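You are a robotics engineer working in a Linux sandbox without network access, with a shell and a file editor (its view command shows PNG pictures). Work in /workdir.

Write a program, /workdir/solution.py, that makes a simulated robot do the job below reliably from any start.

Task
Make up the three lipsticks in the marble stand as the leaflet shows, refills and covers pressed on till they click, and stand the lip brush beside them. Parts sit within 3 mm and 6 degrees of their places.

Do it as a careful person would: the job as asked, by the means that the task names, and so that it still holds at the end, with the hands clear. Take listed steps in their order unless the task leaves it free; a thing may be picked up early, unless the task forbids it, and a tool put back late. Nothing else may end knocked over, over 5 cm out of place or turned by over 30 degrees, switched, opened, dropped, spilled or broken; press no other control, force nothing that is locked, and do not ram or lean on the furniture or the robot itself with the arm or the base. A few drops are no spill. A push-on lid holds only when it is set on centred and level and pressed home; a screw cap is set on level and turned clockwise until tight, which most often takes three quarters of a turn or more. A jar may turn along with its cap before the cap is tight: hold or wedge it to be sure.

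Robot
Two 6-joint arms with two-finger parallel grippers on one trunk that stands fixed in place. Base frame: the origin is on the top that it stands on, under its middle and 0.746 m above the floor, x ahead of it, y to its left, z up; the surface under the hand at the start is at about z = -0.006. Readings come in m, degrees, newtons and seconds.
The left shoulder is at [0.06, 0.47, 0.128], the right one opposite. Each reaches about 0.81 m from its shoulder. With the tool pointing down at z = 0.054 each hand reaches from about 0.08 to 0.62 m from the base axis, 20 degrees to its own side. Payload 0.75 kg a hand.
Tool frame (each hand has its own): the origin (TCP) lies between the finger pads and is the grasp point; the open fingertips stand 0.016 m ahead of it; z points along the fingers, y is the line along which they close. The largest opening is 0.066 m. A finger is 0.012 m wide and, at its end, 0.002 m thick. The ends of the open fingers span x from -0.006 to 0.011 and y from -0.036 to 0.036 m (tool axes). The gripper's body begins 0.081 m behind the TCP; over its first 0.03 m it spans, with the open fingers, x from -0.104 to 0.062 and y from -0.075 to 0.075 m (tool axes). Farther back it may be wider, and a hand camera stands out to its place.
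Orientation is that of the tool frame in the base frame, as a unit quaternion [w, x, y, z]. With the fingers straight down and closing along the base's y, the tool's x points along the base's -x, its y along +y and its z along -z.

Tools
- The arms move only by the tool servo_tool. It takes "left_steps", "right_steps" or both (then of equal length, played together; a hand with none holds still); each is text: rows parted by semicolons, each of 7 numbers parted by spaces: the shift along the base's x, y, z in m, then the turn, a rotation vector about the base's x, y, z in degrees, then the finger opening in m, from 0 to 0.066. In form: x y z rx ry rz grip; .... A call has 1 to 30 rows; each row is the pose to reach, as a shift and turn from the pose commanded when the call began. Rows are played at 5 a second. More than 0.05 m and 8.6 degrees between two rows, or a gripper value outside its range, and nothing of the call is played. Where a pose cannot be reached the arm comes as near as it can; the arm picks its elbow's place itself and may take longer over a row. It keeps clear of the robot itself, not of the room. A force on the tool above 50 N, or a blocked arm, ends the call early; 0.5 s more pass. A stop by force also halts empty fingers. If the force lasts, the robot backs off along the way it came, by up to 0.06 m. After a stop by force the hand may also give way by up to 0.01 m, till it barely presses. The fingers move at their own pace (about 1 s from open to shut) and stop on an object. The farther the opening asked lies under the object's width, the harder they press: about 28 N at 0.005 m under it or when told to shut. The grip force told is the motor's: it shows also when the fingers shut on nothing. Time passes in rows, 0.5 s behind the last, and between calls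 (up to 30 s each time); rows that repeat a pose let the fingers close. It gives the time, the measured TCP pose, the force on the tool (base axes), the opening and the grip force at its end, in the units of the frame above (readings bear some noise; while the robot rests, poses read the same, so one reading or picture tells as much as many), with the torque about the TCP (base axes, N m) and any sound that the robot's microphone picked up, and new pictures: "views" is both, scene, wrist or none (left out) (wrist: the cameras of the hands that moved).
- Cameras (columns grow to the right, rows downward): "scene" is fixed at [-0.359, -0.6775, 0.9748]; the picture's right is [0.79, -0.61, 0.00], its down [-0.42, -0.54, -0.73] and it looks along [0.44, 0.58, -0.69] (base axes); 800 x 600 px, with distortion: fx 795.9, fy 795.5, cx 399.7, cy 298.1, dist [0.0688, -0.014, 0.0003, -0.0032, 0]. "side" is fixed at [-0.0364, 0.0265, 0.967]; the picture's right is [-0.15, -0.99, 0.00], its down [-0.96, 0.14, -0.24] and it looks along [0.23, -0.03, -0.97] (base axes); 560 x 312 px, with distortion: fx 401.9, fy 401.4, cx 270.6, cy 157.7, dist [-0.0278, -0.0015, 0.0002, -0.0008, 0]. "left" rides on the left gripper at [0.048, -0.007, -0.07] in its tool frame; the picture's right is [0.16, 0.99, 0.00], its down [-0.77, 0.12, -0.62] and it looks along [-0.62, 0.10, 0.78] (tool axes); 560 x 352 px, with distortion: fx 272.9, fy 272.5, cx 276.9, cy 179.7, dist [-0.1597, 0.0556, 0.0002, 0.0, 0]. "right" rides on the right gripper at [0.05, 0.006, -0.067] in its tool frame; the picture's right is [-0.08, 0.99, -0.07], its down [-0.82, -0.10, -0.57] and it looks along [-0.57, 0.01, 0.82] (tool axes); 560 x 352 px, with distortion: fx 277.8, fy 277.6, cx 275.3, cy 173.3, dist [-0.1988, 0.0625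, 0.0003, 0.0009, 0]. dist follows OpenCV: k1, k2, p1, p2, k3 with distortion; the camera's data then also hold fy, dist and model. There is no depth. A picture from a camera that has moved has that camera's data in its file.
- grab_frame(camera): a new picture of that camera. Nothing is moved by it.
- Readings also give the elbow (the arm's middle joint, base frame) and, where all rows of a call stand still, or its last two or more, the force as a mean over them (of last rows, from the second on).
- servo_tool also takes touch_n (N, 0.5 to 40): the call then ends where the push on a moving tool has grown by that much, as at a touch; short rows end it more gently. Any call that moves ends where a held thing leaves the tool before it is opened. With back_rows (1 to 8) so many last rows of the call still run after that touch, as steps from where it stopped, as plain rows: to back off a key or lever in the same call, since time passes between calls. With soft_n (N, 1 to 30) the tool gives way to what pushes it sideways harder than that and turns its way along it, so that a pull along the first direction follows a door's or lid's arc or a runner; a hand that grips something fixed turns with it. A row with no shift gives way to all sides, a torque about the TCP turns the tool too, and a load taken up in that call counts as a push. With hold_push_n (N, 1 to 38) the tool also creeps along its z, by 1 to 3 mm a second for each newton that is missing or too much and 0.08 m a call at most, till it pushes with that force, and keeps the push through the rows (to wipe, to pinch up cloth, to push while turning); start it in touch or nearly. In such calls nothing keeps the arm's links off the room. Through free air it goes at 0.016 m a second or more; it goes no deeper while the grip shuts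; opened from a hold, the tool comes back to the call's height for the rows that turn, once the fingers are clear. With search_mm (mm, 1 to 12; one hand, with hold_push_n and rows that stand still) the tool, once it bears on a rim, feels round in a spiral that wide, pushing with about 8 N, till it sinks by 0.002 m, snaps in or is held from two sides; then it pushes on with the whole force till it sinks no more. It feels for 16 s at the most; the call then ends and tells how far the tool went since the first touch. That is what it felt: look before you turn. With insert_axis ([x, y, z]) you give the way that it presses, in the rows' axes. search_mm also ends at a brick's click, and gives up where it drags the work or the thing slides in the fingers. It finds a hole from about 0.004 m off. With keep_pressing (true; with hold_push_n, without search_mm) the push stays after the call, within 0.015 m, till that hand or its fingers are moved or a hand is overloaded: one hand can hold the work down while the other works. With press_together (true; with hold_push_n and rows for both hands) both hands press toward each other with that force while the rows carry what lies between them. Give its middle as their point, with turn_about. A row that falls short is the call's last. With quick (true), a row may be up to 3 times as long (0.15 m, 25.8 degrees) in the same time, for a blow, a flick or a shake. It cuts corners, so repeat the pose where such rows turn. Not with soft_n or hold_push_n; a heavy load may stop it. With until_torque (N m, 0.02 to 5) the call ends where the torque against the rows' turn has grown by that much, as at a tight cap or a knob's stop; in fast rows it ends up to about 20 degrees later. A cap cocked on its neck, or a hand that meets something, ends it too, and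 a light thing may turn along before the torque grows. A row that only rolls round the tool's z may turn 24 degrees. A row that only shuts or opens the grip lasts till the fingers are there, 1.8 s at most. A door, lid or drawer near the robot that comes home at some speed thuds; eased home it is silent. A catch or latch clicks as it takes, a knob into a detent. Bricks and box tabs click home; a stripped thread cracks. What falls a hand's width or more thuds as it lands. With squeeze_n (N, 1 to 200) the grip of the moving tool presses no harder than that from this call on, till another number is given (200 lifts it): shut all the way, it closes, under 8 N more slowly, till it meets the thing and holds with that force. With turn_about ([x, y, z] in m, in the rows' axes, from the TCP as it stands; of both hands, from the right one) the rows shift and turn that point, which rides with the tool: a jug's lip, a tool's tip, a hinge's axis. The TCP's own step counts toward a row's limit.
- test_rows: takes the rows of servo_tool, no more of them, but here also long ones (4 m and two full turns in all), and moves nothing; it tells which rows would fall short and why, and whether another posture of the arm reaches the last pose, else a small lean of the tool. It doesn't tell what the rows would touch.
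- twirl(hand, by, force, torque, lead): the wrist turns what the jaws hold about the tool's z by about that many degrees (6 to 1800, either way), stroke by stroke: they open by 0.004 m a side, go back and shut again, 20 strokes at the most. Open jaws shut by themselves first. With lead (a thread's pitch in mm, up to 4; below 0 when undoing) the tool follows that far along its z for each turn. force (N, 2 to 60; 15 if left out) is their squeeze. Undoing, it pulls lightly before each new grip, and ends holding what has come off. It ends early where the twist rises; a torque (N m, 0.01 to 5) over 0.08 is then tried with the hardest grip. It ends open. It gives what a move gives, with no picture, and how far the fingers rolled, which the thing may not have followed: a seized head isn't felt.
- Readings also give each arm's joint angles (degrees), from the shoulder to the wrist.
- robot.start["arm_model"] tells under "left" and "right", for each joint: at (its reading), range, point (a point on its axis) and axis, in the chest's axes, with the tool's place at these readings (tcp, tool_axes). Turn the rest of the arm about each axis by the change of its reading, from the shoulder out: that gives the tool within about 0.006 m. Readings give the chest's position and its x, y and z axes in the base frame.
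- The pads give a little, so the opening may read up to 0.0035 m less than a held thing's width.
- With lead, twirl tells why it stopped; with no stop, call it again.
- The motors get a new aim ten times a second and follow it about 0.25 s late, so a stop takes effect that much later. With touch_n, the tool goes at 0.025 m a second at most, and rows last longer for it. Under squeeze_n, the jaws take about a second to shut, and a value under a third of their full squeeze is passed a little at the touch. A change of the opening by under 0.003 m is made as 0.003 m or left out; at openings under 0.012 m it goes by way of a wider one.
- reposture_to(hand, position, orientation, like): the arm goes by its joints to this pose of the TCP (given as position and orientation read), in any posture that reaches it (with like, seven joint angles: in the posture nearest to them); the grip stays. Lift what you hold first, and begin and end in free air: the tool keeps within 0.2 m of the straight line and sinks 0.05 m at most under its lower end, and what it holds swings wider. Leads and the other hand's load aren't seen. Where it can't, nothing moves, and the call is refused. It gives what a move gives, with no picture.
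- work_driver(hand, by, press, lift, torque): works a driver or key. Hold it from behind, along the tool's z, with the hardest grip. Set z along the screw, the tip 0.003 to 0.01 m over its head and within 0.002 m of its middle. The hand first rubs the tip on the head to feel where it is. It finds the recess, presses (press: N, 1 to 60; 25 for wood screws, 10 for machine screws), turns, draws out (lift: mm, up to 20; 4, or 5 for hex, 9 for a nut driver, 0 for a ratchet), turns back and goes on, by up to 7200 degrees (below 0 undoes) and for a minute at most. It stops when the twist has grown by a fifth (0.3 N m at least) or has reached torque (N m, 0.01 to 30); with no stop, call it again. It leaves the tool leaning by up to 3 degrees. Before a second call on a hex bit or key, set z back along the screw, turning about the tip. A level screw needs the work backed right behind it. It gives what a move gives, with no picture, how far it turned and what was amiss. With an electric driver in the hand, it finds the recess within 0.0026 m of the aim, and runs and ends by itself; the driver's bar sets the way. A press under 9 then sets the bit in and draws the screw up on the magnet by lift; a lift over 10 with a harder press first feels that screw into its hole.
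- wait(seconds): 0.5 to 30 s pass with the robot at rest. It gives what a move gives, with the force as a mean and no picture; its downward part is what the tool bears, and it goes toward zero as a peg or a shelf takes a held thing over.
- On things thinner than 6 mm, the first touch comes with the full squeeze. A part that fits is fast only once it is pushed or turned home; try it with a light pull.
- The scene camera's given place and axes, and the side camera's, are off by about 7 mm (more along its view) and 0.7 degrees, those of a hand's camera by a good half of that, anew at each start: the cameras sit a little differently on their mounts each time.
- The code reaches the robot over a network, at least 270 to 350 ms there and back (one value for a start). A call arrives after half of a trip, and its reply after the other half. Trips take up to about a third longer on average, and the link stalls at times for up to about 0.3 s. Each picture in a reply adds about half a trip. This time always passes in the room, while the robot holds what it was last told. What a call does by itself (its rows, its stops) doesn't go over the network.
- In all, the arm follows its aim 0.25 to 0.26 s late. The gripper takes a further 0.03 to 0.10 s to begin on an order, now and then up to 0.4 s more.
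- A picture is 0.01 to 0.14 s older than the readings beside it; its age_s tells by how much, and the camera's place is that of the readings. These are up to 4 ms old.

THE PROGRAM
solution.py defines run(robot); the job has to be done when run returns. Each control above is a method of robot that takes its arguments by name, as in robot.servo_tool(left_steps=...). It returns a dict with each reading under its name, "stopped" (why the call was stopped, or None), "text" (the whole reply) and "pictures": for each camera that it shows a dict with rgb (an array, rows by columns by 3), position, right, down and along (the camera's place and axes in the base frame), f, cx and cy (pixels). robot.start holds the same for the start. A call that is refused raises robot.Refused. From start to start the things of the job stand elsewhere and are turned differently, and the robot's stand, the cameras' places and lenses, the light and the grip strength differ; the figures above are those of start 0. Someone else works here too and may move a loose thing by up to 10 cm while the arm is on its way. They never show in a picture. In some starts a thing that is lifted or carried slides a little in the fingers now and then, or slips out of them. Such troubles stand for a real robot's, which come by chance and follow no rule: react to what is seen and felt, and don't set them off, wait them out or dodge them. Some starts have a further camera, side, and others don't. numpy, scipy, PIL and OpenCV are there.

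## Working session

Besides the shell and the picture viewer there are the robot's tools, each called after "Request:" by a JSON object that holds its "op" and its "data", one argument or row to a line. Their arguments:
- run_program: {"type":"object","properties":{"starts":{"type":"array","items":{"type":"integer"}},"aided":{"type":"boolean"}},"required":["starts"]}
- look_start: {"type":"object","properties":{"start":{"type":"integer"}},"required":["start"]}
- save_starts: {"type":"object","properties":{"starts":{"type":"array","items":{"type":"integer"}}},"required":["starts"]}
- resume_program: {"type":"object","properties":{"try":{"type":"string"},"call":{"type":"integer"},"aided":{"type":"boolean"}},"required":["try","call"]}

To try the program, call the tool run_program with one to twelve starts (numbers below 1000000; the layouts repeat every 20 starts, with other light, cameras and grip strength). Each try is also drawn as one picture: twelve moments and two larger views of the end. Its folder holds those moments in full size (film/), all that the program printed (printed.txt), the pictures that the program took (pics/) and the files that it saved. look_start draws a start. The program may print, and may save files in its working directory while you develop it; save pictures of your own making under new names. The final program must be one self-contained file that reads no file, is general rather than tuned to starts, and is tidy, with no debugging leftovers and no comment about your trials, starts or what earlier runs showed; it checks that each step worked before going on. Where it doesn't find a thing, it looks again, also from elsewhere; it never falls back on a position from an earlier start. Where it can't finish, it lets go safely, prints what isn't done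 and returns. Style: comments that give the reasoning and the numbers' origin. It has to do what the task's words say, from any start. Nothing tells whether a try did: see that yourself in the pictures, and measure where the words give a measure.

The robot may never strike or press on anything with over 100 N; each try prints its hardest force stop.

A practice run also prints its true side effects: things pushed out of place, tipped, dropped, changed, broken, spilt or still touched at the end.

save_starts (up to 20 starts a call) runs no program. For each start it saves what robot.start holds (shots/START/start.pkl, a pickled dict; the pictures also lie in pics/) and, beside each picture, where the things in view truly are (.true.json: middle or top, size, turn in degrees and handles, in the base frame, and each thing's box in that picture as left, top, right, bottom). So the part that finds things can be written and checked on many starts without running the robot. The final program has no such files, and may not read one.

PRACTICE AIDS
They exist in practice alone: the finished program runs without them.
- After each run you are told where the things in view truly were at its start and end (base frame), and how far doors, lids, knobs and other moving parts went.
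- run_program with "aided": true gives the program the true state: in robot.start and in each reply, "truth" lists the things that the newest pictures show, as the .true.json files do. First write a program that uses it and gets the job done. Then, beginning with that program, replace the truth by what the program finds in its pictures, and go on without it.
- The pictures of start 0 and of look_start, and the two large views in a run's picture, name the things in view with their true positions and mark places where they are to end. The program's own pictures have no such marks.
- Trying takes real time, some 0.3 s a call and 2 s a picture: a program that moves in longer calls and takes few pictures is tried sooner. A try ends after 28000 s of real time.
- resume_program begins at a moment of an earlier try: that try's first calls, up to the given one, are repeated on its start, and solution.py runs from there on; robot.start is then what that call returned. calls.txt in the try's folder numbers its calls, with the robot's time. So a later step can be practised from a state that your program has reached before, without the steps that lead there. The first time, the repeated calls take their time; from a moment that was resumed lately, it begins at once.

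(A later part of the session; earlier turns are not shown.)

Request:
{"op": "run_program", "data": {
  "starts": [140,141,142,143,144,145,146,147,148,149,150,151]
}}

```text
start 140: the program ran to its end; ended at 3833 s after 1685 calls; force stops 0; side effects: none; picture: runs/020_start140/film.png
truly, at the start (base frame, m): marble lipstick stand middle [0.157, -0.012, 0.009], turned 0.0 degrees; lipstick case middle [0.15, 0.177, 0.019], turned 163.0 degrees; lipstick case middle [0.349, 0.148, 0.019], turned 79.0 degrees; lipstick case middle [0.249, 0.149, 0.019], turned 122.0 degrees; lip brush middle [0.302, -0.077, 0.052], turned -180.0 degrees; lipstick refill middle [0.36, -0.011, 0.001], turned -104.0 degrees; lipstick cover middle [0.188, -0.122, 0.009], turned 92.0 degrees; lipstick refill middle [0.307, -0.032, 0.026], turned 13.0 degrees; lipstick cover middle [0.134, -0.177, 0.012], turned 123.0 degrees; lipstick refill middle [0.318, 0.057, 0.026], turned 50.0 degrees; lipstick cover middle [0.265, -0.153, 0.012], turned 96.0 degrees; refill rack middle [0.31, -0.01, 0.004], turned -97.0 degrees; lipstick leaflet middle [0.515, 0.045, 0.126], turned -93.0 degrees; case board middle [0.246, 0.17, -0.003], turned -94.0 degrees; cover board middle [0.214, -0.185, -0.003], turned -88.0 degrees
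truly, at the end (base frame, m): marble lipstick stand middle [0.156, -0.011, 0.009], turned -1.0 degrees; lipstick case middle [0.094, -0.01, 0.028], turned -91.0 degrees; lipstick case middle [0.138, -0.01, 0.028], turned -1.0 degrees; lipstick case middle [0.181, -0.011, 0.028], turned -91.0 degrees; lip brush middle [0.302, -0.077, 0.052], turned -180.0 degrees; lipstick refill middle [0.094, -0.01, 0.058], turned 45.0 degrees; lipstick cover middle [0.094, -0.01, 0.066], turned -1.0 degrees; lipstick refill middle [0.138, -0.01, 0.058], turned 104.0 degrees; lipstick cover middle [0.134, -0.177, 0.012], turned 119.0 degrees; lipstick refill middle [0.181, -0.011, 0.058], turned -93.0 degrees; lipstick cover middle [0.265, -0.153, 0.012], turned 97.0 degrees; cover board middle [0.214, -0.185, -0.003], turned -88.0 degrees; case board middle [0.246, 0.17, -0.003], turned -94.0 degrees
Setback: the navy cover is not home.
Setback: the navy cover is not home.
Setback: the navy cover is not home.
Setback: the navy cover is not home.
Setback: the navy cover is not home.
Setback: the navy cover is not home.
Setback: the navy cover is not home.
Setback: the navy cover is not home.
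Not in place: navy cover, white cover, teal cover, black brush.

start 141: the program ran to its end; ended at 1769 s after 785 calls; force stops 0; side effects: none; picture: runs/020_start141/film.png
truly, at the start (base frame, m): marble lipstick stand middle [0.17, 0.019, 0.01], turned 39.0 degrees; lipstick case middle [0.377, 0.161, 0.015], turned -166.0 degrees; lipstick case middle [0.304, 0.221, 0.021], turned 35.0 degrees; lipstick case middle [0.169, 0.131, 0.015], turned -89.0 degrees; lip brush middle [0.331, -0.052, 0.056], turned 57.0 degrees; lipstick refill middle [0.388, 0.048, 0.002], turned -104.0 degrees; lipstick cover middle [0.231, -0.151, 0.013], turned -102.0 degrees; lipstick refill middle [0.382, -0.05, 0.002], turned 70.0 degrees; lipstick cover middle [0.168, -0.176, 0.013], turned 47.0 degrees; lipstick refill middle [0.307, 0.056, 0.002], turned 91.0 degrees; lipstick cover middle [0.301, -0.181, 0.013], turned -5.0 degrees; refill rack middle [0.339, 0.018, 0.005], turned -97.0 degrees; lipstick leaflet middle [0.529, 0.004, 0.127], turned -94.0 degrees; case board middle [0.245, 0.191, -0.003], turned -91.0 degrees; cover board middle [0.227, -0.158, -0.003], turned -85.0 degrees
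truly, at the end (base frame, m): marble lipstick stand middle [0.174, 0.022, 0.01], turned 39.0 degrees; lipstick case middle [0.123, -0.018, 0.03], turned -141.0 degrees; lipstick case middle [0.158, 0.011, 0.03], turned 129.0 degrees; lipstick case middle [0.193, 0.039, 0.03], turned 39.0 degrees; lip brush middle [0.226, 0.064, 0.06], turned 2.0 degrees; lipstick refill middle [0.123, -0.018, 0.063], turned 60.0 degrees; lipstick cover middle [0.123, -0.018, 0.07], turned -52.0 degrees; lipstick refill middle [0.158, 0.011, 0.063], turned -72.0 degrees; lipstick cover middle [0.158, 0.011, 0.07], turned -52.0 degrees; lipstick refill middle [0.193, 0.039, 0.063], turned 20.0 degrees; lipstick cover middle [0.193, 0.039, 0.07], turned -52.0 degrees; case board middle [0.245, 0.19, -0.003], turned -91.0 degrees
The three lipsticks are made up, and the brush stands beside them.

start 142: the program ran to its end; ended at 1612 s after 735 calls; force stops 0; side effects: none; picture: runs/020_start142/film.png
truly, at the start (base frame, m): marble lipstick stand middle [0.253, -0.047, 0.009], turned 137.0 degrees; lipstick case middle [0.359, 0.084, 0.017], turned -154.0 degrees; lipstick case middle [0.432, 0.127, 0.02], turned -130.0 degrees; lipstick case middle [0.306, 0.09, 0.014], turned -115.0 degrees; lip brush middle [0.418, -0.133, 0.053], turned 35.0 degrees; lipstick refill middle [0.37, -0.033, 0.002], turned 84.0 degrees; lipstick cover middle [0.254, -0.214, 0.013], turned 93.0 degrees; lipstick refill middle [0.442, 0.0, 0.026], turned -132.0 degrees; lipstick cover middle [0.192, -0.186, 0.012], turned 174.0 degrees; lipstick refill middle [0.434, -0.045, 0.026], turned -77.0 degrees; lipstick cover middle [0.396, -0.214, 0.013], turned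 -14.0 degrees; refill rack middle [0.43, -0.067, 0.004], turned -100.0 degrees; case board middle [0.325, 0.146, -0.003], turned -96.0 degrees; cover board middle [0.302, -0.219, -0.003], turned -96.0 degrees; lipstick leaflet middle [0.593, -0.014, 0.127], turned -94.0 degrees
truly, at the end (base frame, m): marble lipstick stand middle [0.253, -0.045, 0.009], turned 138.0 degrees; lipstick case middle [0.299, -0.086, 0.028], turned -132.0 degrees; lipstick case middle [0.267, -0.057, 0.028], turned -42.0 degrees; lipstick case middle [0.235, -0.028, 0.028], turned 48.0 degrees; lip brush middle [0.206, -0.002, 0.057], turned -122.0 degrees; lipstick refill middle [0.299, -0.086, 0.059], turned -170.0 degrees; lipstick cover middle [0.299, -0.086, 0.066], turned -43.0 degrees; lipstick cover middle [0.267, -0.057, 0.066], turned 139.0 degrees; lipstick refill middle [0.235, -0.028, 0.059], turned 168.0 degrees; lipstick cover middle [0.235, -0.028, 0.066], turned 139.0 degrees; cover board middle [0.302, -0.219, -0.003], turned -96.0 degrees
The three lipsticks are made up, and the brush stands beside them.

start 143: the program ran to its end; ended at 1647 s after 739 calls; force stops 0; side effects: none; picture: runs/020_start143/film.png
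truly, at the start (base frame, m): marble lipstick stand middle [0.182, -0.014, 0.01], turned 91.0 degrees; lipstick case middle [0.319, 0.211, 0.021], turned 119.0 degrees; lipstick case middle [0.369, 0.097, 0.007], turned 81.0 degrees; lipstick case middle [0.367, 0.2, 0.021], turned 120.0 degrees; lip brush middle [0.37, -0.082, 0.055], turned 95.0 degrees; lipstick refill middle [0.4, 0.054, 0.027], turned 176.0 degrees; lipstick cover middle [0.32, -0.198, 0.013], turned -3.0 degrees; lipstick refill middle [0.38, -0.037, 0.027], turned 107.0 degrees; lipstick cover middle [0.173, -0.136, 0.007], turned -3.0 degrees; lipstick refill middle [0.313, -0.003, 0.002], turned 69.0 degrees; lipstick cover middle [0.18, -0.22, 0.013], turned 175.0 degrees; refill rack middle [0.385, -0.014, 0.005], turned -102.0 degrees; case board middle [0.289, 0.181, -0.002], turned -95.0 degrees; lipstick leaflet middle [0.55, -0.049, 0.127], turned -93.0 degrees; cover board middle [0.226, -0.208, -0.002], turned -87.0 degrees
truly, at the end (base frame, m): marble lipstick stand middle [0.182, -0.014, 0.01], turned 91.0 degrees; lipstick case middle [0.183, -0.077, 0.03], turned -179.0 degrees; lipstick case middle [0.182, -0.032, 0.03], turned 1.0 degrees; lipstick case middle [0.181, 0.012, 0.03], turned -180.0 degrees; lip brush middle [0.181, 0.052, 0.059], turned -169.0 degrees; lipstick refill middle [0.183, -0.077, 0.061], turned -110.0 degrees; lipstick cover middle [0.183, -0.077, 0.068], turned -89.0 degrees; lipstick refill middle [0.182, -0.032, 0.061], turned 89.0 degrees; lipstick cover middle [0.182, -0.032, 0.068], turned 0.0 degrees; lipstick refill middle [0.181, 0.012, 0.061], turned -4.0 degrees; lipstick cover middle [0.181, 0.012, 0.068], turned 0.0 degrees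; cover board middle [0.226, -0.208, -0.002], turned -87.0 degrees; case board middle [0.289, 0.18, -0.002], turned -95.0 degrees
The three lipsticks are made up, and the brush stands beside them.

start 144: the program ran to its end; ended at 1716 s after 772 calls; force stops 0; side effects: none; picture: runs/020_start144/film.png
truly, at the start (base frame, m): marble lipstick stand middle [0.152, 0.039, 0.01], turned 52.0 degrees; lipstick case middle [0.184, 0.247, 0.021], turned -60.0 degrees; lipstick case middle [0.205, 0.164, 0.015], turned 151.0 degrees; lipstick case middle [0.116, 0.246, 0.021], turned -11.0 degrees; lip brush middle [0.317, 0.003, 0.051], turned 8.0 degrees; lipstick refill middle [0.323, 0.045, 0.026], turned 88.0 degrees; lipstick cover middle [0.283, -0.077, 0.007], turned -92.0 degrees; lipstick refill middle [0.264, 0.121, 0.003], turned -91.0 degrees; lipstick cover middle [0.161, -0.091, 0.013], turned -114.0 degrees; lipstick refill middle [0.271, 0.049, 0.003], turned 100.0 degrees; lipstick cover middle [0.252, -0.143, 0.013], turned -108.0 degrees; refill rack middle [0.326, 0.066, 0.006], turned -98.0 degrees; cover board middle [0.23, -0.137, -0.001], turned -129.0 degrees; lipstick leaflet middle [0.492, 0.049, 0.129], turned -88.0 degrees; case board middle [0.207, 0.228, -0.001], turned -84.0 degrees
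truly, at the end (base frame, m): marble lipstick stand middle [0.154, 0.033, 0.01], turned 52.0 degrees; lipstick case middle [0.119, -0.013, 0.028], turned 52.0 degrees; lipstick case middle [0.144, 0.02, 0.028], turned -128.0 degrees; lipstick case middle [0.168, 0.051, 0.028], turned 142.0 degrees; lip brush middle [0.191, 0.081, 0.055], turned 26.0 degrees; lipstick refill middle [0.119, -0.013, 0.057], turned 127.0 degrees; lipstick cover middle [0.119, -0.013, 0.064], turned -38.0 degrees; lipstick refill middle [0.144, 0.02, 0.057], turned 67.0 degrees; lipstick cover middle [0.144, 0.02, 0.064], turned -38.0 degrees; lipstick refill middle [0.168, 0.051, 0.057], turned 69.0 degrees; lipstick cover middle [0.168, 0.051, 0.064], turned 53.0 degrees; case board middle [0.207, 0.228, -0.001], turned -84.0 degrees
Setback: the pink refill slipped out of the fingers.
The three lipsticks are made up, and the brush stands beside them.

start 145: the program ran to its end; ended at 1627 s after 717 calls; force stops 0; side effects: none; picture: runs/020_start145/film.png
truly, at the start (base frame, m): marble lipstick stand middle [0.226, 0.013, 0.006], turned -18.0 degrees; lipstick case middle [0.35, 0.219, 0.016], turned 30.0 degrees; lipstick case middle [0.178, 0.195, 0.016], turned 72.0 degrees; lipstick case middle [0.188, 0.118, 0.01], turned 96.0 degrees; lip brush middle [0.349, -0.084, 0.046], turned -19.0 degrees; lipstick refill middle [0.355, -0.001, 0.021], turned 33.0 degrees; lipstick cover middle [0.379, -0.184, 0.009], turned 2.0 degrees; lipstick refill middle [0.352, -0.042, 0.021], turned 62.0 degrees; lipstick cover middle [0.173, -0.174, 0.009], turned 171.0 degrees; lipstick refill middle [0.358, 0.04, 0.021], turned 30.0 degrees; lipstick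 cover middle [0.283, -0.194, 0.009], turned -114.0 degrees; refill rack middle [0.353, -0.022, 0.001], turned -94.0 degrees; cover board middle [0.277, -0.176, -0.005], turned -93.0 degrees; case board middle [0.263, 0.19, -0.005], turned -85.0 degrees; lipstick leaflet middle [0.547, -0.04, 0.124], turned -88.0 degrees
truly, at the end (base frame, m): marble lipstick stand middle [0.226, 0.011, 0.006], turned -18.0 degrees; lipstick case middle [0.172, 0.029, 0.023], turned -108.0 degrees; lipstick case middle [0.21, 0.017, 0.023], turned 71.0 degrees; lipstick case middle [0.248, 0.004, 0.023], turned -107.0 degrees; lip brush middle [0.282, -0.008, 0.05], turned 11.0 degrees; lipstick refill middle [0.172, 0.029, 0.052], turned 54.0 degrees; lipstick cover middle [0.172, 0.029, 0.058], turned -18.0 degrees; lipstick refill middle [0.21, 0.017, 0.052], turned 127.0 degrees; lipstick cover middle [0.21, 0.017, 0.058], turned -19.0 degrees; lipstick cover middle [0.248, 0.004, 0.058], turned -17.0 degrees; case board middle [0.263, 0.19, -0.005], turned -85.0 degrees; cover board middle [0.277, -0.176, -0.005], turned -93.0 degrees
The three lipsticks are made up, and the brush stands beside them.

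start 146: the program ran to its end; ended at 1576 s after 700 calls; force stops 0; side effects: none; picture: runs/020_start146/film.png
truly, at the start (base frame, m): marble lipstick stand middle [0.156, 0.039, 0.011], turned -93.0 degrees; lipstick case middle [0.324, 0.184, 0.021], turned 111.0 degrees; lipstick case middle [0.273, 0.229, 0.021], turned 87.0 degrees; lipstick case middle [0.228, 0.239, 0.021], turned -93.0 degrees; lip brush middle [0.332, -0.033, 0.053], turned -150.0 degrees; lipstick refill middle [0.273, 0.018, 0.004], turned -81.0 degrees; lipstick cover middle [0.278, -0.104, 0.008], turned 142.0 degrees; lipstick refill middle [0.335, 0.01, 0.027], turned 170.0 degrees; lipstick cover middle [0.094, -0.122, 0.012], turned 157.0 degrees; lipstick refill middle [0.339, 0.095, 0.027], turned 130.0 degrees; lipstick cover middle [0.189, -0.187, 0.014], turned -61.0 degrees; refill rack middle [0.336, 0.031, 0.006], turned -93.0 degrees; case board middle [0.219, 0.208, 0.0], turned -92.0 degrees; lipstick leaflet middle [0.511, -0.023, 0.129], turned -94.0 degrees; cover board middle [0.211, -0.165, 0.0], turned -113.0 degrees
truly, at the end (base frame, m): marble lipstick stand middle [0.155, 0.025, 0.011], turned -93.0 degrees; lipstick case middle [0.158, 0.084, 0.029], turned 177.0 degrees; lipstick case middle [0.156, 0.043, 0.029], turned 176.0 degrees; lipstick case middle [0.153, 0.002, 0.029], turned -3.0 degrees; lip brush middle [0.152, -0.036, 0.056], turned -1.0 degrees; lipstick refill middle [0.158, 0.084, 0.058], turned 162.0 degrees; lipstick cover middle [0.158, 0.084, 0.065], turned -2.0 degrees; lipstick refill middle [0.156, 0.043, 0.058], turned 159.0 degrees; lipstick cover middle [0.156, 0.043, 0.065], turned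 -94.0 degrees; lipstick refill middle [0.153, 0.002, 0.058], turned -134.0 degrees; lipstick cover middle [0.153, 0.002, 0.065], turned -93.0 degrees; case board middle [0.219, 0.208, 0.0], turned -92.0 degrees
The three lipsticks are made up, and the brush stands beside them.

start 147: the program ran to its end; ended at 1570 s after 719 calls; force stops 0; side effects: none; picture: runs/020_start147/film.png
truly, at the start (base frame, m): marble lipstick stand middle [0.224, 0.116, 0.012], turned 32.0 degrees; lipstick case middle [0.2, 0.287, 0.023], turned -93.0 degrees; lipstick case middle [0.241, 0.232, 0.023], turned 142.0 degrees; lipstick case middle [0.16, 0.254, 0.017], turned 119.0 degrees; lip brush middle [0.363, 0.046, 0.056], turned -38.0 degrees; lipstick refill middle [0.412, 0.138, 0.005], turned -78.0 degrees; lipstick cover middle [0.416, -0.071, 0.015], turned 8.0 degrees; lipstick refill middle [0.426, 0.061, 0.005], turned 99.0 degrees; lipstick cover middle [0.221, -0.052, 0.015], turned 124.0 degrees; lipstick refill middle [0.372, 0.221, 0.005], turned -12.0 degrees; lipstick cover middle [0.302, -0.09, 0.015], turned 39.0 degrees; refill rack middle [0.37, 0.113, 0.007], turned -96.0 degrees; cover board middle [0.315, -0.068, 0.0], turned -82.0 degrees; lipstick leaflet middle [0.569, 0.173, 0.13], turned -84.0 degrees; case board middle [0.275, 0.278, 0.0], turned -70.0 degrees
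truly, at the end (base frame, m): marble lipstick stand middle [0.224, 0.117, 0.012], turned 32.0 degrees; lipstick case middle [0.172, 0.083, 0.031], turned 32.0 degrees; lipstick case middle [0.208, 0.106, 0.031], turned 32.0 degrees; lipstick case middle [0.245, 0.129, 0.031], turned -147.0 degrees; lip brush middle [0.278, 0.151, 0.06], turned -157.0 degrees; lipstick refill middle [0.172, 0.083, 0.062], turned 16.0 degrees; lipstick cover middle [0.172, 0.083, 0.069], turned -58.0 degrees; lipstick refill middle [0.208, 0.106, 0.062], turned -70.0 degrees; lipstick cover middle [0.208, 0.106, 0.069], turned 33.0 degrees; lipstick refill middle [0.245, 0.129, 0.062], turned 16.0 degrees; lipstick cover middle [0.245, 0.129, 0.069], turned 33.0 degrees; case board middle [0.275, 0.278, 0.0], turned -70.0 degrees
The three lipsticks are made up, and the brush stands beside them.

start 148: the program ran to its end; ended at 1534 s after 707 calls; force stops 0; side effects: none; picture: runs/020_start148/film.png
truly, at the start (base frame, m): marble lipstick stand middle [0.136, -0.014, 0.006], turned -99.0 degrees; lipstick case middle [0.325, 0.175, 0.016], turned 28.0 degrees; lipstick case middle [0.288, 0.16, 0.016], turned 30.0 degrees; lipstick case middle [0.221, 0.177, 0.016], turned 75.0 degrees; lip brush middle [0.258, -0.103, 0.049], turned 9.0 degrees; lipstick refill middle [0.316, -0.097, -0.002], turned -115.0 degrees; lipstick cover middle [0.156, -0.145, 0.006], turned 84.0 degrees; lipstick refill middle [0.267, -0.014, 0.022], turned -40.0 degrees; lipstick cover middle [0.067, -0.181, 0.008], turned 160.0 degrees; lipstick refill middle [0.272, 0.031, 0.022], turned 137.0 degrees; lipstick cover middle [0.27, -0.216, 0.008], turned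 -3.0 degrees; refill rack middle [0.265, -0.036, 0.0], turned -96.0 degrees; lipstick leaflet middle [0.459, -0.062, 0.123], turned -97.0 degrees; case board middle [0.236, 0.141, -0.007], turned -91.0 degrees; cover board middle [0.166, -0.198, -0.007], turned -96.0 degrees
truly, at the end (base frame, m): marble lipstick stand middle [0.136, -0.013, 0.006], turned -99.0 degrees; lipstick case middle [0.145, 0.048, 0.024], turned -99.0 degrees; lipstick case middle [0.139, 0.006, 0.024], turned -99.0 degrees; lipstick case middle [0.132, -0.037, 0.024], turned 171.0 degrees; lip brush middle [0.126, -0.077, 0.053], turned 22.0 degrees; lipstick refill middle [0.145, 0.048, 0.055], turned -32.0 degrees; lipstick cover middle [0.145, 0.048, 0.062], turned -9.0 degrees; lipstick refill middle [0.139, 0.006, 0.055], turned -46.0 degrees; lipstick cover middle [0.139, 0.006, 0.062], turned -10.0 degrees; lipstick refill middle [0.132, -0.037, 0.055], turned -143.0 degrees; lipstick cover middle [0.132, -0.037, 0.062], turned -9.0 degrees; cover board middle [0.166, -0.198, -0.007], turned -96.0 degrees
The three lipsticks are made up, and the brush stands beside them.

start 149: the program ran to its end; ended at 1659 s after 734 calls; force stops 0; side effects: none; picture: runs/020_start149/film.png
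truly, at the start (base frame, m): marble lipstick stand middle [0.169, -0.032, 0.013], turned -53.0 degrees; lipstick case middle [0.197, 0.193, 0.024], turned -66.0 degrees; lipstick case middle [0.321, 0.15, 0.024], turned 75.0 degrees; lipstick case middle [0.185, 0.098, 0.018], turned -141.0 degrees; lip brush middle [0.301, -0.133, 0.056], turned 96.0 degrees; lipstick refill middle [0.333, -0.003, 0.03], turned 93.0 degrees; lipstick cover middle [0.28, -0.246, 0.016], turned -118.0 degrees; lipstick refill middle [0.312, -0.09, 0.03], turned -179.0 degrees; lipstick cover middle [0.121, -0.214, 0.016], turned -130.0 degrees; lipstick refill middle [0.322, -0.046, 0.03], turned 127.0 degrees; lipstick cover middle [0.178, -0.204, 0.016], turned 163.0 degrees; refill rack middle [0.317, -0.068, 0.008], turned -104.0 degrees; lipstick leaflet middle [0.484, -0.067, 0.131], turned -92.0 degrees; case board middle [0.231, 0.154, 0.001], turned -102.0 degrees; cover board middle [0.209, -0.219, 0.001], turned -110.0 degrees
truly, at the end (base frame, m): marble lipstick stand middle [0.169, -0.032, 0.013], turned -53.0 degrees; lipstick case middle [0.132, 0.016, 0.032], turned -53.0 degrees; lipstick case middle [0.158, -0.017, 0.032], turned -53.0 degrees; lipstick case middle [0.184, -0.051, 0.032], turned -143.0 degrees; lip brush middle [0.208, -0.083, 0.06], turned -160.0 degrees; lipstick refill middle [0.132, 0.016, 0.062], turned -8.0 degrees; lipstick cover middle [0.132, 0.016, 0.069], turned -53.0 degrees; lipstick refill middle [0.158, -0.017, 0.062], turned -159.0 degrees; lipstick cover middle [0.158, -0.017, 0.069], turned -53.0 degrees; lipstick refill middle [0.184, -0.051, 0.062], turned 48.0 degrees; lipstick cover middle [0.184, -0.051, 0.069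], turned -53.0 degrees; cover board middle [0.209, -0.219, 0.001], turned -110.0 degrees; case board middle [0.231, 0.154, 0.001], turned -102.0 degrees
Setback: the navy case slipped out of the fingers.
The three lipsticks are made up, and the brush stands beside them.

start 150: the program ran to its end; ended at 1717 s after 796 calls; force stops 0; side effects: none; picture: runs/020_start150/film.png
truly, at the start (base frame, m): marble lipstick stand middle [0.228, 0.058, 0.011], turned 59.0 degrees; lipstick case middle [0.244, 0.283, 0.022], turned -8.0 degrees; lipstick case middle [0.297, 0.177, 0.015], turned -91.0 degrees; lipstick case middle [0.407, 0.225, 0.022], turned -123.0 degrees; lip brush middle [0.388, -0.015, 0.054], turned 58.0 degrees; lipstick refill middle [0.45, 0.095, 0.003], turned -97.0 degrees; lipstick cover middle [0.226, -0.136, 0.014], turned -106.0 degrees; lipstick refill middle [0.393, 0.074, 0.028], turned -90.0 degrees; lipstick cover middle [0.181, -0.096, 0.014], turned 163.0 degrees; lipstick refill middle [0.366, 0.154, 0.003], turned 4.0 degrees; lipstick cover middle [0.356, -0.074, 0.013], turned 85.0 degrees; cover board middle [0.284, -0.111, -0.001], turned 85.0 degrees; refill rack middle [0.391, 0.052, 0.006], turned -93.0 degrees; case board middle [0.33, 0.253, -0.001], turned -102.0 degrees; lipstick leaflet middle [0.574, 0.012, 0.128], turned -94.0 degrees
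truly, at the end (base frame, m): marble lipstick stand middle [0.228, 0.058, 0.011], turned 58.0 degrees; lipstick case middle [0.196, 0.006, 0.03], turned 149.0 degrees; lipstick case middle [0.218, 0.042, 0.03], turned -32.0 degrees; lipstick case middle [0.241, 0.078, 0.03], turned -121.0 degrees; lip brush middle [0.261, 0.112, 0.058], turned -51.0 degrees; lipstick refill middle [0.196, 0.006, 0.06], turned 73.0 degrees; lipstick cover middle [0.196, 0.006, 0.067], turned 59.0 degrees; lipstick refill middle [0.218, 0.042, 0.06], turned 134.0 degrees; lipstick cover middle [0.218, 0.042, 0.067], turned 59.0 degrees; lipstick refill middle [0.241, 0.078, 0.06], turned 58.0 degrees; lipstick cover middle [0.241, 0.078, 0.067], turned 59.0 degrees; case board middle [0.33, 0.253, -0.001], turned -101.0 degrees
The three lipsticks are made up, and the brush stands beside them.

start 151: the program ran to its end; ended at 1816 s after 803 calls; force stops 0; side effects: none; picture: runs/020_start151/film.png
truly, at the start (base frame, m): marble lipstick stand middle [0.196, -0.027, 0.013], turned -28.0 degrees; lipstick case middle [0.174, 0.243, 0.024], turned 155.0 degrees; lipstick case middle [0.214, 0.193, 0.024], turned 162.0 degrees; lipstick case middle [0.286, 0.23, 0.024], turned 153.0 degrees; lip brush middle [0.328, -0.037, 0.052], turned 26.0 degrees; lipstick refill middle [0.325, 0.045, 0.028], turned 40.0 degrees; lipstick cover middle [0.271, -0.201, 0.017], turned 158.0 degrees; lipstick refill middle [0.373, -0.027, 0.006], turned 73.0 degrees; lipstick cover middle [0.192, -0.169, 0.017], turned 33.0 degrees; lipstick refill middle [0.324, 0.085, 0.028], turned 164.0 degrees; lipstick cover middle [0.313, -0.11, 0.01], turned -82.0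 degrees; refill rack middle [0.326, 0.024, 0.008], turned -88.0 degrees; lipstick leaflet middle [0.519, 0.005, 0.132], turned -90.0 degrees; case board middle [0.232, 0.206, 0.002], turned -93.0 degrees; cover board middle [0.238, -0.174, 0.002], turned -102.0 degrees
truly, at the end (base frame, m): marble lipstick stand middle [0.198, -0.02, 0.013], turned -29.0 degrees; lipstick case middle [0.149, 0.007, 0.03], turned 61.0 degrees; lipstick case middle [0.183, -0.012, 0.03], turned -29.0 degrees; lipstick case middle [0.218, -0.031, 0.03], turned 60.0 degrees; lip brush middle [0.249, -0.049, 0.056], turned -44.0 degrees; lipstick refill middle [0.149, 0.007, 0.058], turned 94.0 degrees; lipstick cover middle [0.149, 0.007, 0.064], turned -30.0 degrees; lipstick refill middle [0.183, -0.012, 0.058], turned -105.0 degrees; lipstick cover middle [0.183, -0.012, 0.064], turned -29.0 degrees; lipstick refill middle [0.218, -0.031, 0.058], turned 50.0 degrees; lipstick cover middle [0.218, -0.031, 0.064], turned -30.0 degrees; case board middle [0.232, 0.206, 0.002], turned -93.0 degrees; cover board middle [0.238, -0.175, 0.002], turned -102.0 degrees
Setback: the red refill is no longer where it was.
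The three lipsticks are made up, and the brush stands beside them.
```

```bash
cd /workdir; ls runs | tail -15; ls runs/020_start140; cat runs/020_start140/printed.txt; ls runs/020_start140/pics | wc -l; ls runs/020_start140/film
```

```text
019_start35
019_start6
019_start9
020_start140
020_start141
020_start142
020_start143
020_start144
020_start145
020_start146
020_start147
020_start148
020_start149
020_start150
020_start151
calls.txt
film
film.png
pics
printed.txt
solution.py
Setback: the navy cover is not home.
Setback: the navy cover is not home.
Setback: the navy cover is not home.
Setback: the navy cover is not home.
Setback: the navy cover is not home.
Setback: the navy cover is not home.
Setback: the navy cover is not home.
Setback: the navy cover is not home.
Not in place: navy cover, white cover, teal cover, black brush.
792
00_0s.png
01_89s.png
02_154s.png
03_330s.png
04_642s.png
05_992s.png
06_1230s.png
07_1709s.png
08_2332s.png
09_3029s.png
10_3362s.png
11_3833s.png
```

View /workdir/runs/020_start140/film.png

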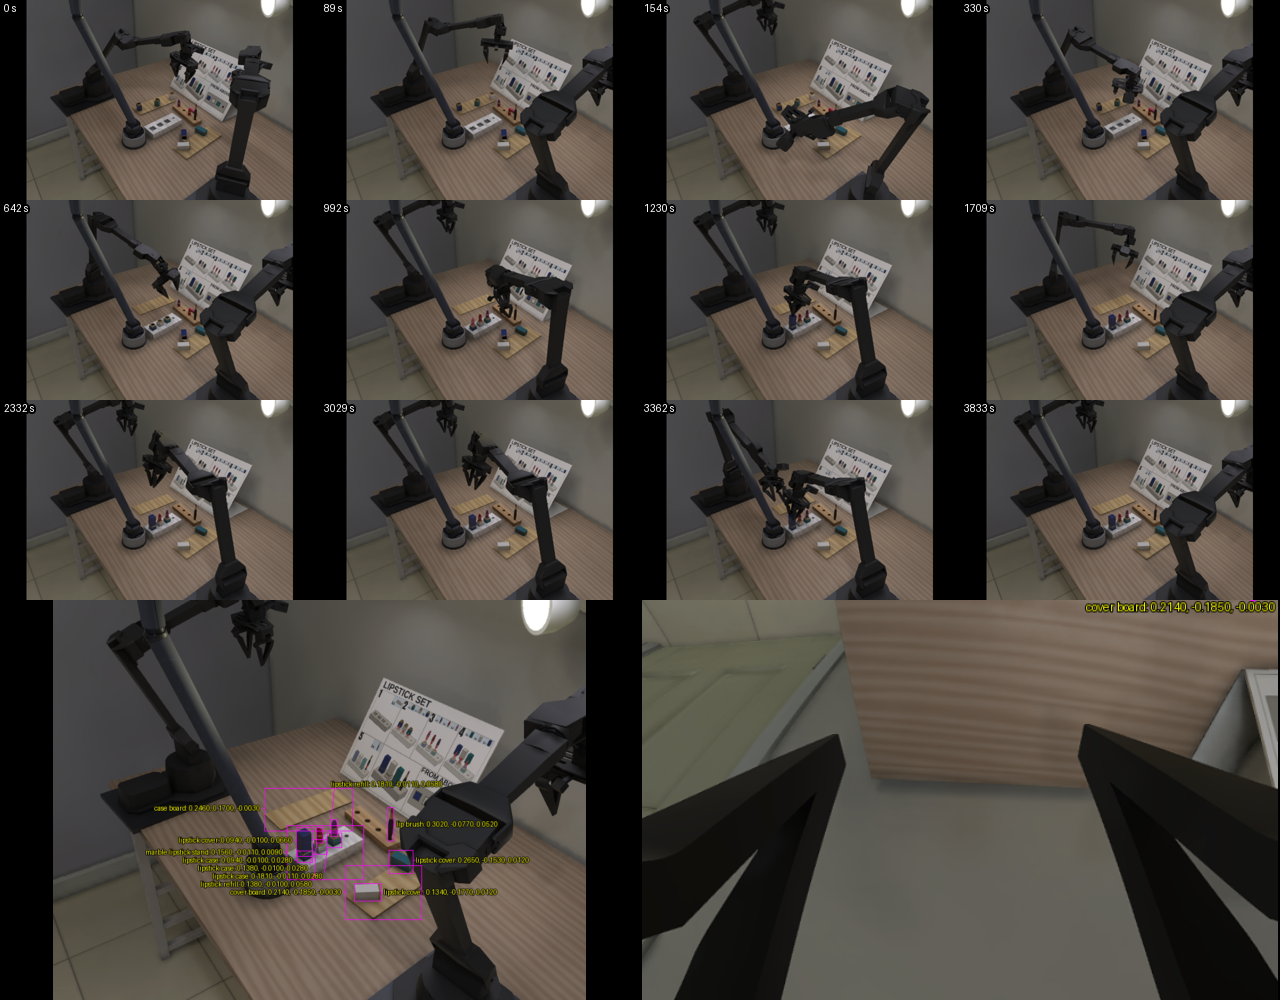

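```bash
cd /workdir; cat src/85_inserting.py src/90_job.py
```

```text
# ---------------------------------------------------------------------------
# Setting a part in. It finds its way in from about 1 mm off, so the other
# hand's camera watches from the side, and the last of the way is felt.
# ---------------------------------------------------------------------------

LANDINGS = 18       # enough to feel over all that lies within 3 mm
# The parts that click, and where fingertips can bear on them from above, given like HOLDS:
# the tips shut 5 mm over the ledge round the refill's wax, or over the cover's top.
LEDGES = {"refill": [(17, 12)], "cover": [(34, 6)]}


def tool_over(arm, seat, height):
    return shifted(seat, height * UP) @ inverse(arm.load.pose)


def foot_offset(arm, seat):
    """Where the held part's lower end is, from where it will be when seated."""
    foot = -HALF_LENGTH[arm.load.kind] * MM * UP
    return arm.held.point(foot) - arm.load.at(seat).point(foot)


def post_watcher(room, arm, seat, depth, former_eyes):
    """Aim the other hand's camera at the rim, past this hand's fingers and from a new side.
    It looks along their line of closing, since a part shifts and swings across that line."""
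    rim = arm.load.at(seat).point(-HALF_LENGTH[arm.load.kind] * MM * UP) + depth * UP
    place = rim + 15 * MM * UP
    tool = tool_over(arm, seat, depth)
    hand = arm.balls(arm.joints_for(tool), arm.gap, bare=True)

    def dislike(eyes):
        sights, offsets = unit(eyes - place), hand[:, :3] - place
        passes = np.sqrt(abs(length(offsets) ** 2 - np.maximum(sights @ offsets.T, 0) ** 2)) - hand[:, 3]
        return (3 * room.hidden(rim + 3 * MM * UP, eyes) + 4 * ramp(passes.min(1), 12 * MM, 2 * MM)
                - 2 * abs(unit(sights * [1, 1, 0]) @ tool[:3, 1])
                + sum(2 * (sights @ unit(eye - place) > 0.9) for eye in former_eyes))

    sweep = [arm.balls(arm.joints_for(tool_over(arm, seat, up * MM)), arm.gap) for up in range(0, 61, 15)]
    picture = room.look(room.other(arm), place, (0.17, 0.32), (15, 55), dislike, sweep)
    if picture is None:
        raise Trouble("the other hand finds no place to watch from")
    former_eyes.append(picture.eye)
    if not anchor(room, picture, arm.held):
        raise Trouble("the stand has moved")


def anchor(room, picture, held):
    """Correct a picture's pose by the stand in it, so that it measures against the stand.
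    Tells whether the stand is where it was taken to be."""
    seen = fit(room.stand, [picture], doubt_of(1.5, 0.7, 0.2, 0.5), [held], riders=room.seated)
    there = seen.match > GOOD_PART and length(seen.place - room.stand.place) < 6 * MM
    if there:
        picture.camera = room.stand.pose @ inverse(seen.pose) @ picture.camera
    return there


def gauge(room, arm):
    """Measure with both cameras how the part sits in the fingers."""
    held = arm.held
    pictures = own, side = arm.picture(), room.other(arm).picture()
    side.blank_finger(arm.tool, arm.gap, np.sign(carry(inverse(arm.tool), side.eye)[1]))
    anchor(room, own, held)
    if not anchor(room, side, held):
        raise Trouble("the stand has moved")
    # The fingers keep the part centred and square: it can only slide across their line of
    # closing, and swing about it. Their own camera tells where they are against the stand.
    tool = own.camera @ inverse(arm.mount)
    held.pose = shifted(held.pose, -carry(inverse(tool), held.place)[1] * tool[:3, 1])
    freedoms = np.kron(np.eye(2), tool[:3, :3])[:, [0, 1, 2, 4]] * [MM, MM, MM, DEG]
    seen = fit(held, pictures, freedoms * [0.8, 0.3, 0.8, 1.2], room.fixtures)
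    slid = fit(held, pictures, freedoms * [3, 0.6, 3, 6], room.fixtures, searches=2)
    if slid.edge_match > seen.edge_match + 0.06:
        seen = slid
    if seen.edge_match < GOOD_PART:
        raise Trouble(f"the {held} can't be made out in the fingers")
    arm.load = held.at(inverse(arm.tool) @ seen.pose)
    return seen


def sink(arm, goal):
    """Lower the part to this pose in steps of 4 mm. Where it catches, a light push
    slides it down a chamfer, though not off a rim. Tells whether it got there."""
    stalls, height = 0, foot_offset(arm, goal)[2]
    while stalls < 3 and not arm.clicked and height > (3 if stalls else 1.5) * MM:
        if stalls == 2:
            arm.press(7, arm.joints)
        else:
            arm.creep(tool_over(arm, goal, max(height - 4 * MM, -MM)))
        before, height = height, foot_offset(arm, goal)[2]
        stalls = stalls + 1 if before - height < MM else 0
    return arm.clicked or height < 5 * MM


def likeliest(misses):
    """Where the seat most likely is, from where the cameras have it (to about 1.3 mm),
    after the part has met a rim at each of these offsets."""
    span = np.linspace(-4, 4, 33) * MM
    offsets = lattice(span, span, [0])
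    odds = np.exp(-length(offsets) / (1.3 * MM))
    for miss in misses:
        odds *= 1 - 0.9 * np.exp(-0.5 * (length(offsets[:, :2] - miss[:2]) / MM) ** 2)
    return offsets[odds.argmax()]


def feel_in(room, arm, seat, rim, end, new_view):
    """Bring the held part past a rim and down to `end`; both are heights over its seat."""
    misses = []
    for landing in range(1, LANDINGS + 1):
        arm.settle(tool_over(arm, seat, rim + 6 * MM))
        # Each view errs in its own way.
        if landing % 5 == 0:
            new_view()
        gauge(room, arm)
        aimed = shifted(seat, likeliest(misses))
        arm.settle(tool_over(arm, aimed, rim + 2.5 * MM), MM)
        arm.clicked = False
        if sink(arm, shifted(aimed, end * UP)):
            return
        misses.append(foot_offset(arm, seat))
    raise Trouble(f"the {arm.load} does not go in")


def press_home(arm, way):
    """Press ever harder until it clicks, which it has to within this `way` down. A push
    fit takes up to about 28 N; with the joints' friction, that reads as up to 39."""
    joints, floor = arm.joints, arm.tool[2, 3] - way
    for force in range(5, 36, 3):
        if arm.clicked or arm.force > 39 or arm.tool[2, 3] < floor:
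            return
        arm.press(force, joints)


def press_from_above(room, part):
    """Press a part home with the fingertips, where they slid down its sides. Tells whether it clicked."""
    plan, = plan_moves(room, part, [part.pose], [part.pose], LEDGES)
    if plan.cost == np.inf:
        return False
    arm = plan.arm
    seen = reach(room, part, plan)
    arm.clicked = False
    # The fingers only come to rest on the wax.
    arm.set_fingers(0, squeeze=2)
    arm.creep(shifted(seen.pose @ plan.grip, -5 * MM * UP))
    press_home(arm, 6 * MM)
    draw_off(room, arm, part)
    return arm.clicked


def press_again(room):
    """After a pop, press on the top part of each lipstick until one clicks again."""
    tops = {seat.place[0]: seat for seat in room.seated if seat.kind in LEDGES}
    # A press that lands off the middle may not take, so each gets up to three.
    for seat in 3 * list(tops.values()):
        if press_from_above(room, room.on_stand(seat)):
            break
    for arm in room.arms:
        arm.popped = False


def sits_right(room, seat, pictures):
    """Whether the pictures show a part within the task's 3 mm and 6 degrees of its seat."""
    part = room.on_stand(seat)
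    others = [room.stand] + [room.on_stand(other) for other in room.seated if other is not seat]
    seen = max((fit(part, pictures, doubt_of(0.5, 0.7, 1, 1) * wider, others) for wider in (1, 3)),
               key=lambda seen: seen.edge_match)
    off = twist_between(part.pose, seen.pose)
    return seen.edge_match > GOOD_PART and length(off[:3]) < 3 * MM and length(off[3:5]) < 6 * DEG


def check_seated(room, seat):
    """Look with both cameras where the stand now is, and whether the part sits in it."""
    pictures = [arm.picture() for arm in room.arms]
    room.stand = fit(room.stand, pictures, doubt_of(2, 0, 0, 1), room.built + [room.on_stand(seat)])
    return sits_right(room, seat, pictures)


def set_in(room, arm, seat, goal):
    """Bring the held part to its seat, press it home if it clicks, and leave it there.
    `goal` is the seat's pose in the room, spun to suit the grip."""
    part = arm.load.at(goal)
    depth = SEAT_DEPTH[part.kind] * part.size * MM
    tops = [t.top for t in room.built if length((t.place - part.place)[:2]) < 10 * MM]
    first_rim = max([depth, *(tops - part.bottom)])
    new_view = partial(post_watcher, room, arm, goal, depth, [])
    room.park(room.other(arm))
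    room.travel(arm, arm.joints_for(room.above(arm, tool_over(arm, goal, first_rim + 10 * MM))))
    new_view()
    # The part may have slid down in the fingers, so it is first gauged from well above.
    arm.follow(arm.line_to(tool_over(arm, goal, first_rim + 18 * MM)), 0.3)
    gauge(room, arm)
    if part.kind == "cover":
        feel_in(room, arm, goal, first_rim, depth + 8 * MM, new_view)
    feel_in(room, arm, goal, depth, 0, new_view)
    if part.kind in LEDGES:
        press_home(arm, foot_offset(arm, goal)[2] + 2.5 * MM)
    part = let_go(room, arm, goal)
    home = check_seated(room, seat)
    if part.kind in LEDGES:
        part.pose = room.on_stand(seat).pose
        home = arm.clicked or home and press_from_above(room, part)
    if not home:
        raise Trouble(f"the {part} is not home")
    room.loose.remove(part)
    room.seated.append(seat)
    room.park(room.other(arm))


# ---------------------------------------------------------------------------
# The job
# ---------------------------------------------------------------------------

ATTEMPTS = 8    # in a row, without a further part going in


def install(room, part, seat):
    """Bring a loose part to its seat."""
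    room.tries[seat] += 1
    # A part that has failed twice from where it lies is first laid elsewhere, if it can be.
    for reluctance in (0 if room.tries[seat] % 3 else 50, 0, 0):
        plan, direct = choose_plan(room, part, room.on_stand(seat).pose, reluctance)
        pick_up(room, part, plan)
        if direct:
            return set_in(room, plan.arm, seat, plan.goal)
        laid = lay_down(room, plan.arm, plan.goal)
        part = inspect(room, laid)
        if part is None:
            raise Trouble(f"the {laid} did not stay where it was laid")
    raise Trouble(f"the {part} can't be turned upright")


def name_parts(room, kind, colours):
    """The loose parts of a kind by their colours, after a close look at each."""
    seen = [inspect(room, part) for part in room.loose[:] if part.kind == kind]
    parts = sorted(filter(None, seen), key=lambda part: -part.match)[:len(colours)]
    if len(parts) < len(colours):
        raise Trouble(f"a {kind} is not to be seen")
    names = colours_of([part.shade for part in parts], {name: PALETTES[kind][name] for name in colours})
    for part, name in zip(parts, names):
        part.colour = name
    return dict(zip(names, parts))


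def back_off(room):
    """Get the hands up and away, keeping hold of what they still hold."""
    for arm in sorted(room.arms, key=lambda arm: arm.tool[2, 3]):
        with suppress(Trouble):
            arm.relax()
        with suppress(Trouble):
            if not arm.load:
                arm.set_fingers(max(arm.opening, arm.gap + 8 * MM))
            room.rise(arm)
    # Either arm may be in the other's way at first.
    for arm in 2 * room.arms:
        with suppress(Trouble):
            room.park(arm)


def put_away(room, arm):
    """Leave the held part on a free spot of the table. A round one would not stay
    standing, so it is laid as flat as the grip allows."""
    for tilt in (90, 0, 65) if arm.load.kind in SQUARES else (90, 65, 45):
        goal = best_goal(room, arm, resting_poses(room, arm.load, tilt * DEG))
        if goal is not None:
            room.park(room.other(arm))
            return lay_down(room, arm, goal)
    raise Trouble(f"there is no place for the {arm.load}")


def read_seats(room):
    """The parts in the order of the leaflet's steps. It shows the colours from
    the far end of the stand to the brush's; a cover matches its case."""
    lacquers = read_leaflet(room, DRAWN_COVERS, 5, LACQUERS)
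    waxes = read_leaflet(room, DRAWN_REFILLS, 8, WAXES)
    steps = (("case", lacquers, POCKETS), ("refill", waxes, POCKETS),
             ("cover", lacquers, POCKETS), ("brush", ["black"], [BRUSH_HOLE]))
    size = room.stand.size
    return [Thing(kind, pose(np.array([x, 0, SEAT_HEIGHT[kind]]) * size * MM), size, colour)
            for kind, colours, places in steps for colour, x in zip(colours, places)]


def work(room, attempt):
    """Look over the table and do the rest of the job. Each attempt goes about it a little differently."""
    if not room.sightings:
        get_bearings(room, room.arms[attempt % 2 - 1])
        calibrate_arms(room)
    survey(room, 1.35 if attempt % 3 == 2 else 1)
    room.seats = room.seats or read_seats(room)
    for arm in room.arms:
        if arm.load:
            seat, = (seat for seat in room.next_seats if seat.colour == arm.load.colour)
            goal = best_goal(room, arm, [room.on_stand(seat).pose])
            # A part that keeps failing gets a fresh grip.
            if goal is None or room.popped or attempt % 3 == 0:
                put_away(room, arm)
            else:
                set_in(room, arm, seat, goal)
    if room.popped:
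        press_again(room)
    while room.next_seats:
        # The order changes, in case one part is in another's way. One that lies on the stand is.
        seats = np.roll(room.next_seats, attempt)
        parts = name_parts(room, seats[0].kind, [seat.colour for seat in seats])
        floors = {seat: floor_under(parts[seat.colour].place, room.table, [room.stand]) for seat in seats}
        for seat in sorted(seats, key=floors.get, reverse=True):
            install(room, parts[seat.colour], seat)


def report(room):
    """Take a last look at the stand, and print what isn't done."""
    astray = []
    with suppress(Trouble):
        if room.seated:
            pictures = room.look_around(room.stand.place + 30 * MM * UP, 3, (0.22, 0.3), (25, 55))
            find_stand(room, pictures)
            # A cover that has clicked stands for its whole lipstick.
            astray = [seat for seat in room.seated
                      if seat.kind in ("cover", "brush") and not sits_right(room, seat, pictures)]
    undone = [str(seat) for seat in room.seats if seat not in room.seated or seat in astray]
    if undone or not room.seats:
        print(f"Not in place: {', '.join(undone) or 'all parts'}.")
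    elif room.popped:
        print("All parts are in place, but one has popped loose and is not pressed home.")
    else:
        print("The three lipsticks are made up, and the brush stands beside them.")


def run(robot):
    room = Room(robot)
    attempt = 0
    while attempt < ATTEMPTS:
        before = len(room.seated)
        try:
            work(room, attempt)
            break
        except Trouble as trouble:
            print(f"Setback: {trouble}.")
            back_off(room)
        attempt = 1 if len(room.seated) > before else attempt + 1
    for arm in room.arms:
        if arm.load:
            with suppress(Trouble):
                put_away(room, arm)
    report(room)
    back_off(room)
```

```bash
cd /workdir; wc -l runs/020_start140/calls.txt; head -5 runs/020_start140/calls.txt | cut -c1-250; awk 'NR>=560 && NR<=660' runs/020_start140/calls.txt | cut -c1-200 | head -60; ls runs/020_start140/pics | head -8
```

```text
1685 runs/020_start140/calls.txt
1 4.8 s servo_tool
2 6.6 s servo_tool
3 9.9 s servo_tool
4 14.9 s servo_tool
5 16.0 s servo_tool
560 1273.9 s servo_tool
561 1274.3 s grab_frame
562 1279.8 s servo_tool
563 1281.4 s servo_tool
564 1281.8 s grab_frame
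565 1286.8 s servo_tool
566 1287.1 s grab_frame
567 1291.4 s servo_tool
568 1291.8 s grab_frame
569 1295.9 s servo_tool
570 1296.2 s grab_frame
571 1299.5 s servo_tool
572 1299.9 s grab_frame
573 1305.0 s servo_tool
574 1306.5 s servo_tool
575 1306.8 s grab_frame
576 1311.9 s servo_tool
577 1315.2 s servo_tool
578 1320.2 s servo_tool
579 1320.5 s grab_frame
580 1325.7 s servo_tool
581 1330.1 s servo_tool
582 1330.5 s grab_frame
583 1334.0 s servo_tool
584 1334.4 s grab_frame
585 1339.5 s servo_tool
586 1340.5 s servo_tool
587 1340.9 s grab_frame
588 1344.4 s servo_tool
589 1344.8 s grab_frame
590 1349.2 s servo_tool
591 1349.5 s grab_frame
592 1353.3 s servo_tool
593 1353.6 s grab_frame
594 1358.4 s servo_tool
595 1358.7 s grab_frame
596 1381.6 s servo_tool
597 1386.5 s servo_tool
598 1389.9 s servo_tool
599 1394.8 s servo_tool
600 1396.5 s servo_tool
601 1396.8 s grab_frame
602 1402.2 s servo_tool
603 1405.4 s servo_tool
604 1405.8 s grab_frame
605 1410.2 s servo_tool
606 1410.6 s grab_frame
607 1415.1 s servo_tool
608 1415.5 s grab_frame
609 1420.8 s servo_tool
610 1422.0 s servo_tool
611 1422.3 s grab_frame
612 1427.5 s servo_tool
613 1430.2 s servo_tool
614 1430.6 s grab_frame
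615 1434.5 s servo_tool
616 1434.8 s grab_frame
617 1440.0 s servo_tool
618 1442.8 s servo_tool
619 1443.2 s grab_frame
000_left.json
000_left.png
000_right.json
000_right.png
000_scene.json
000_scene.png
000_side.json
000_side.png
```

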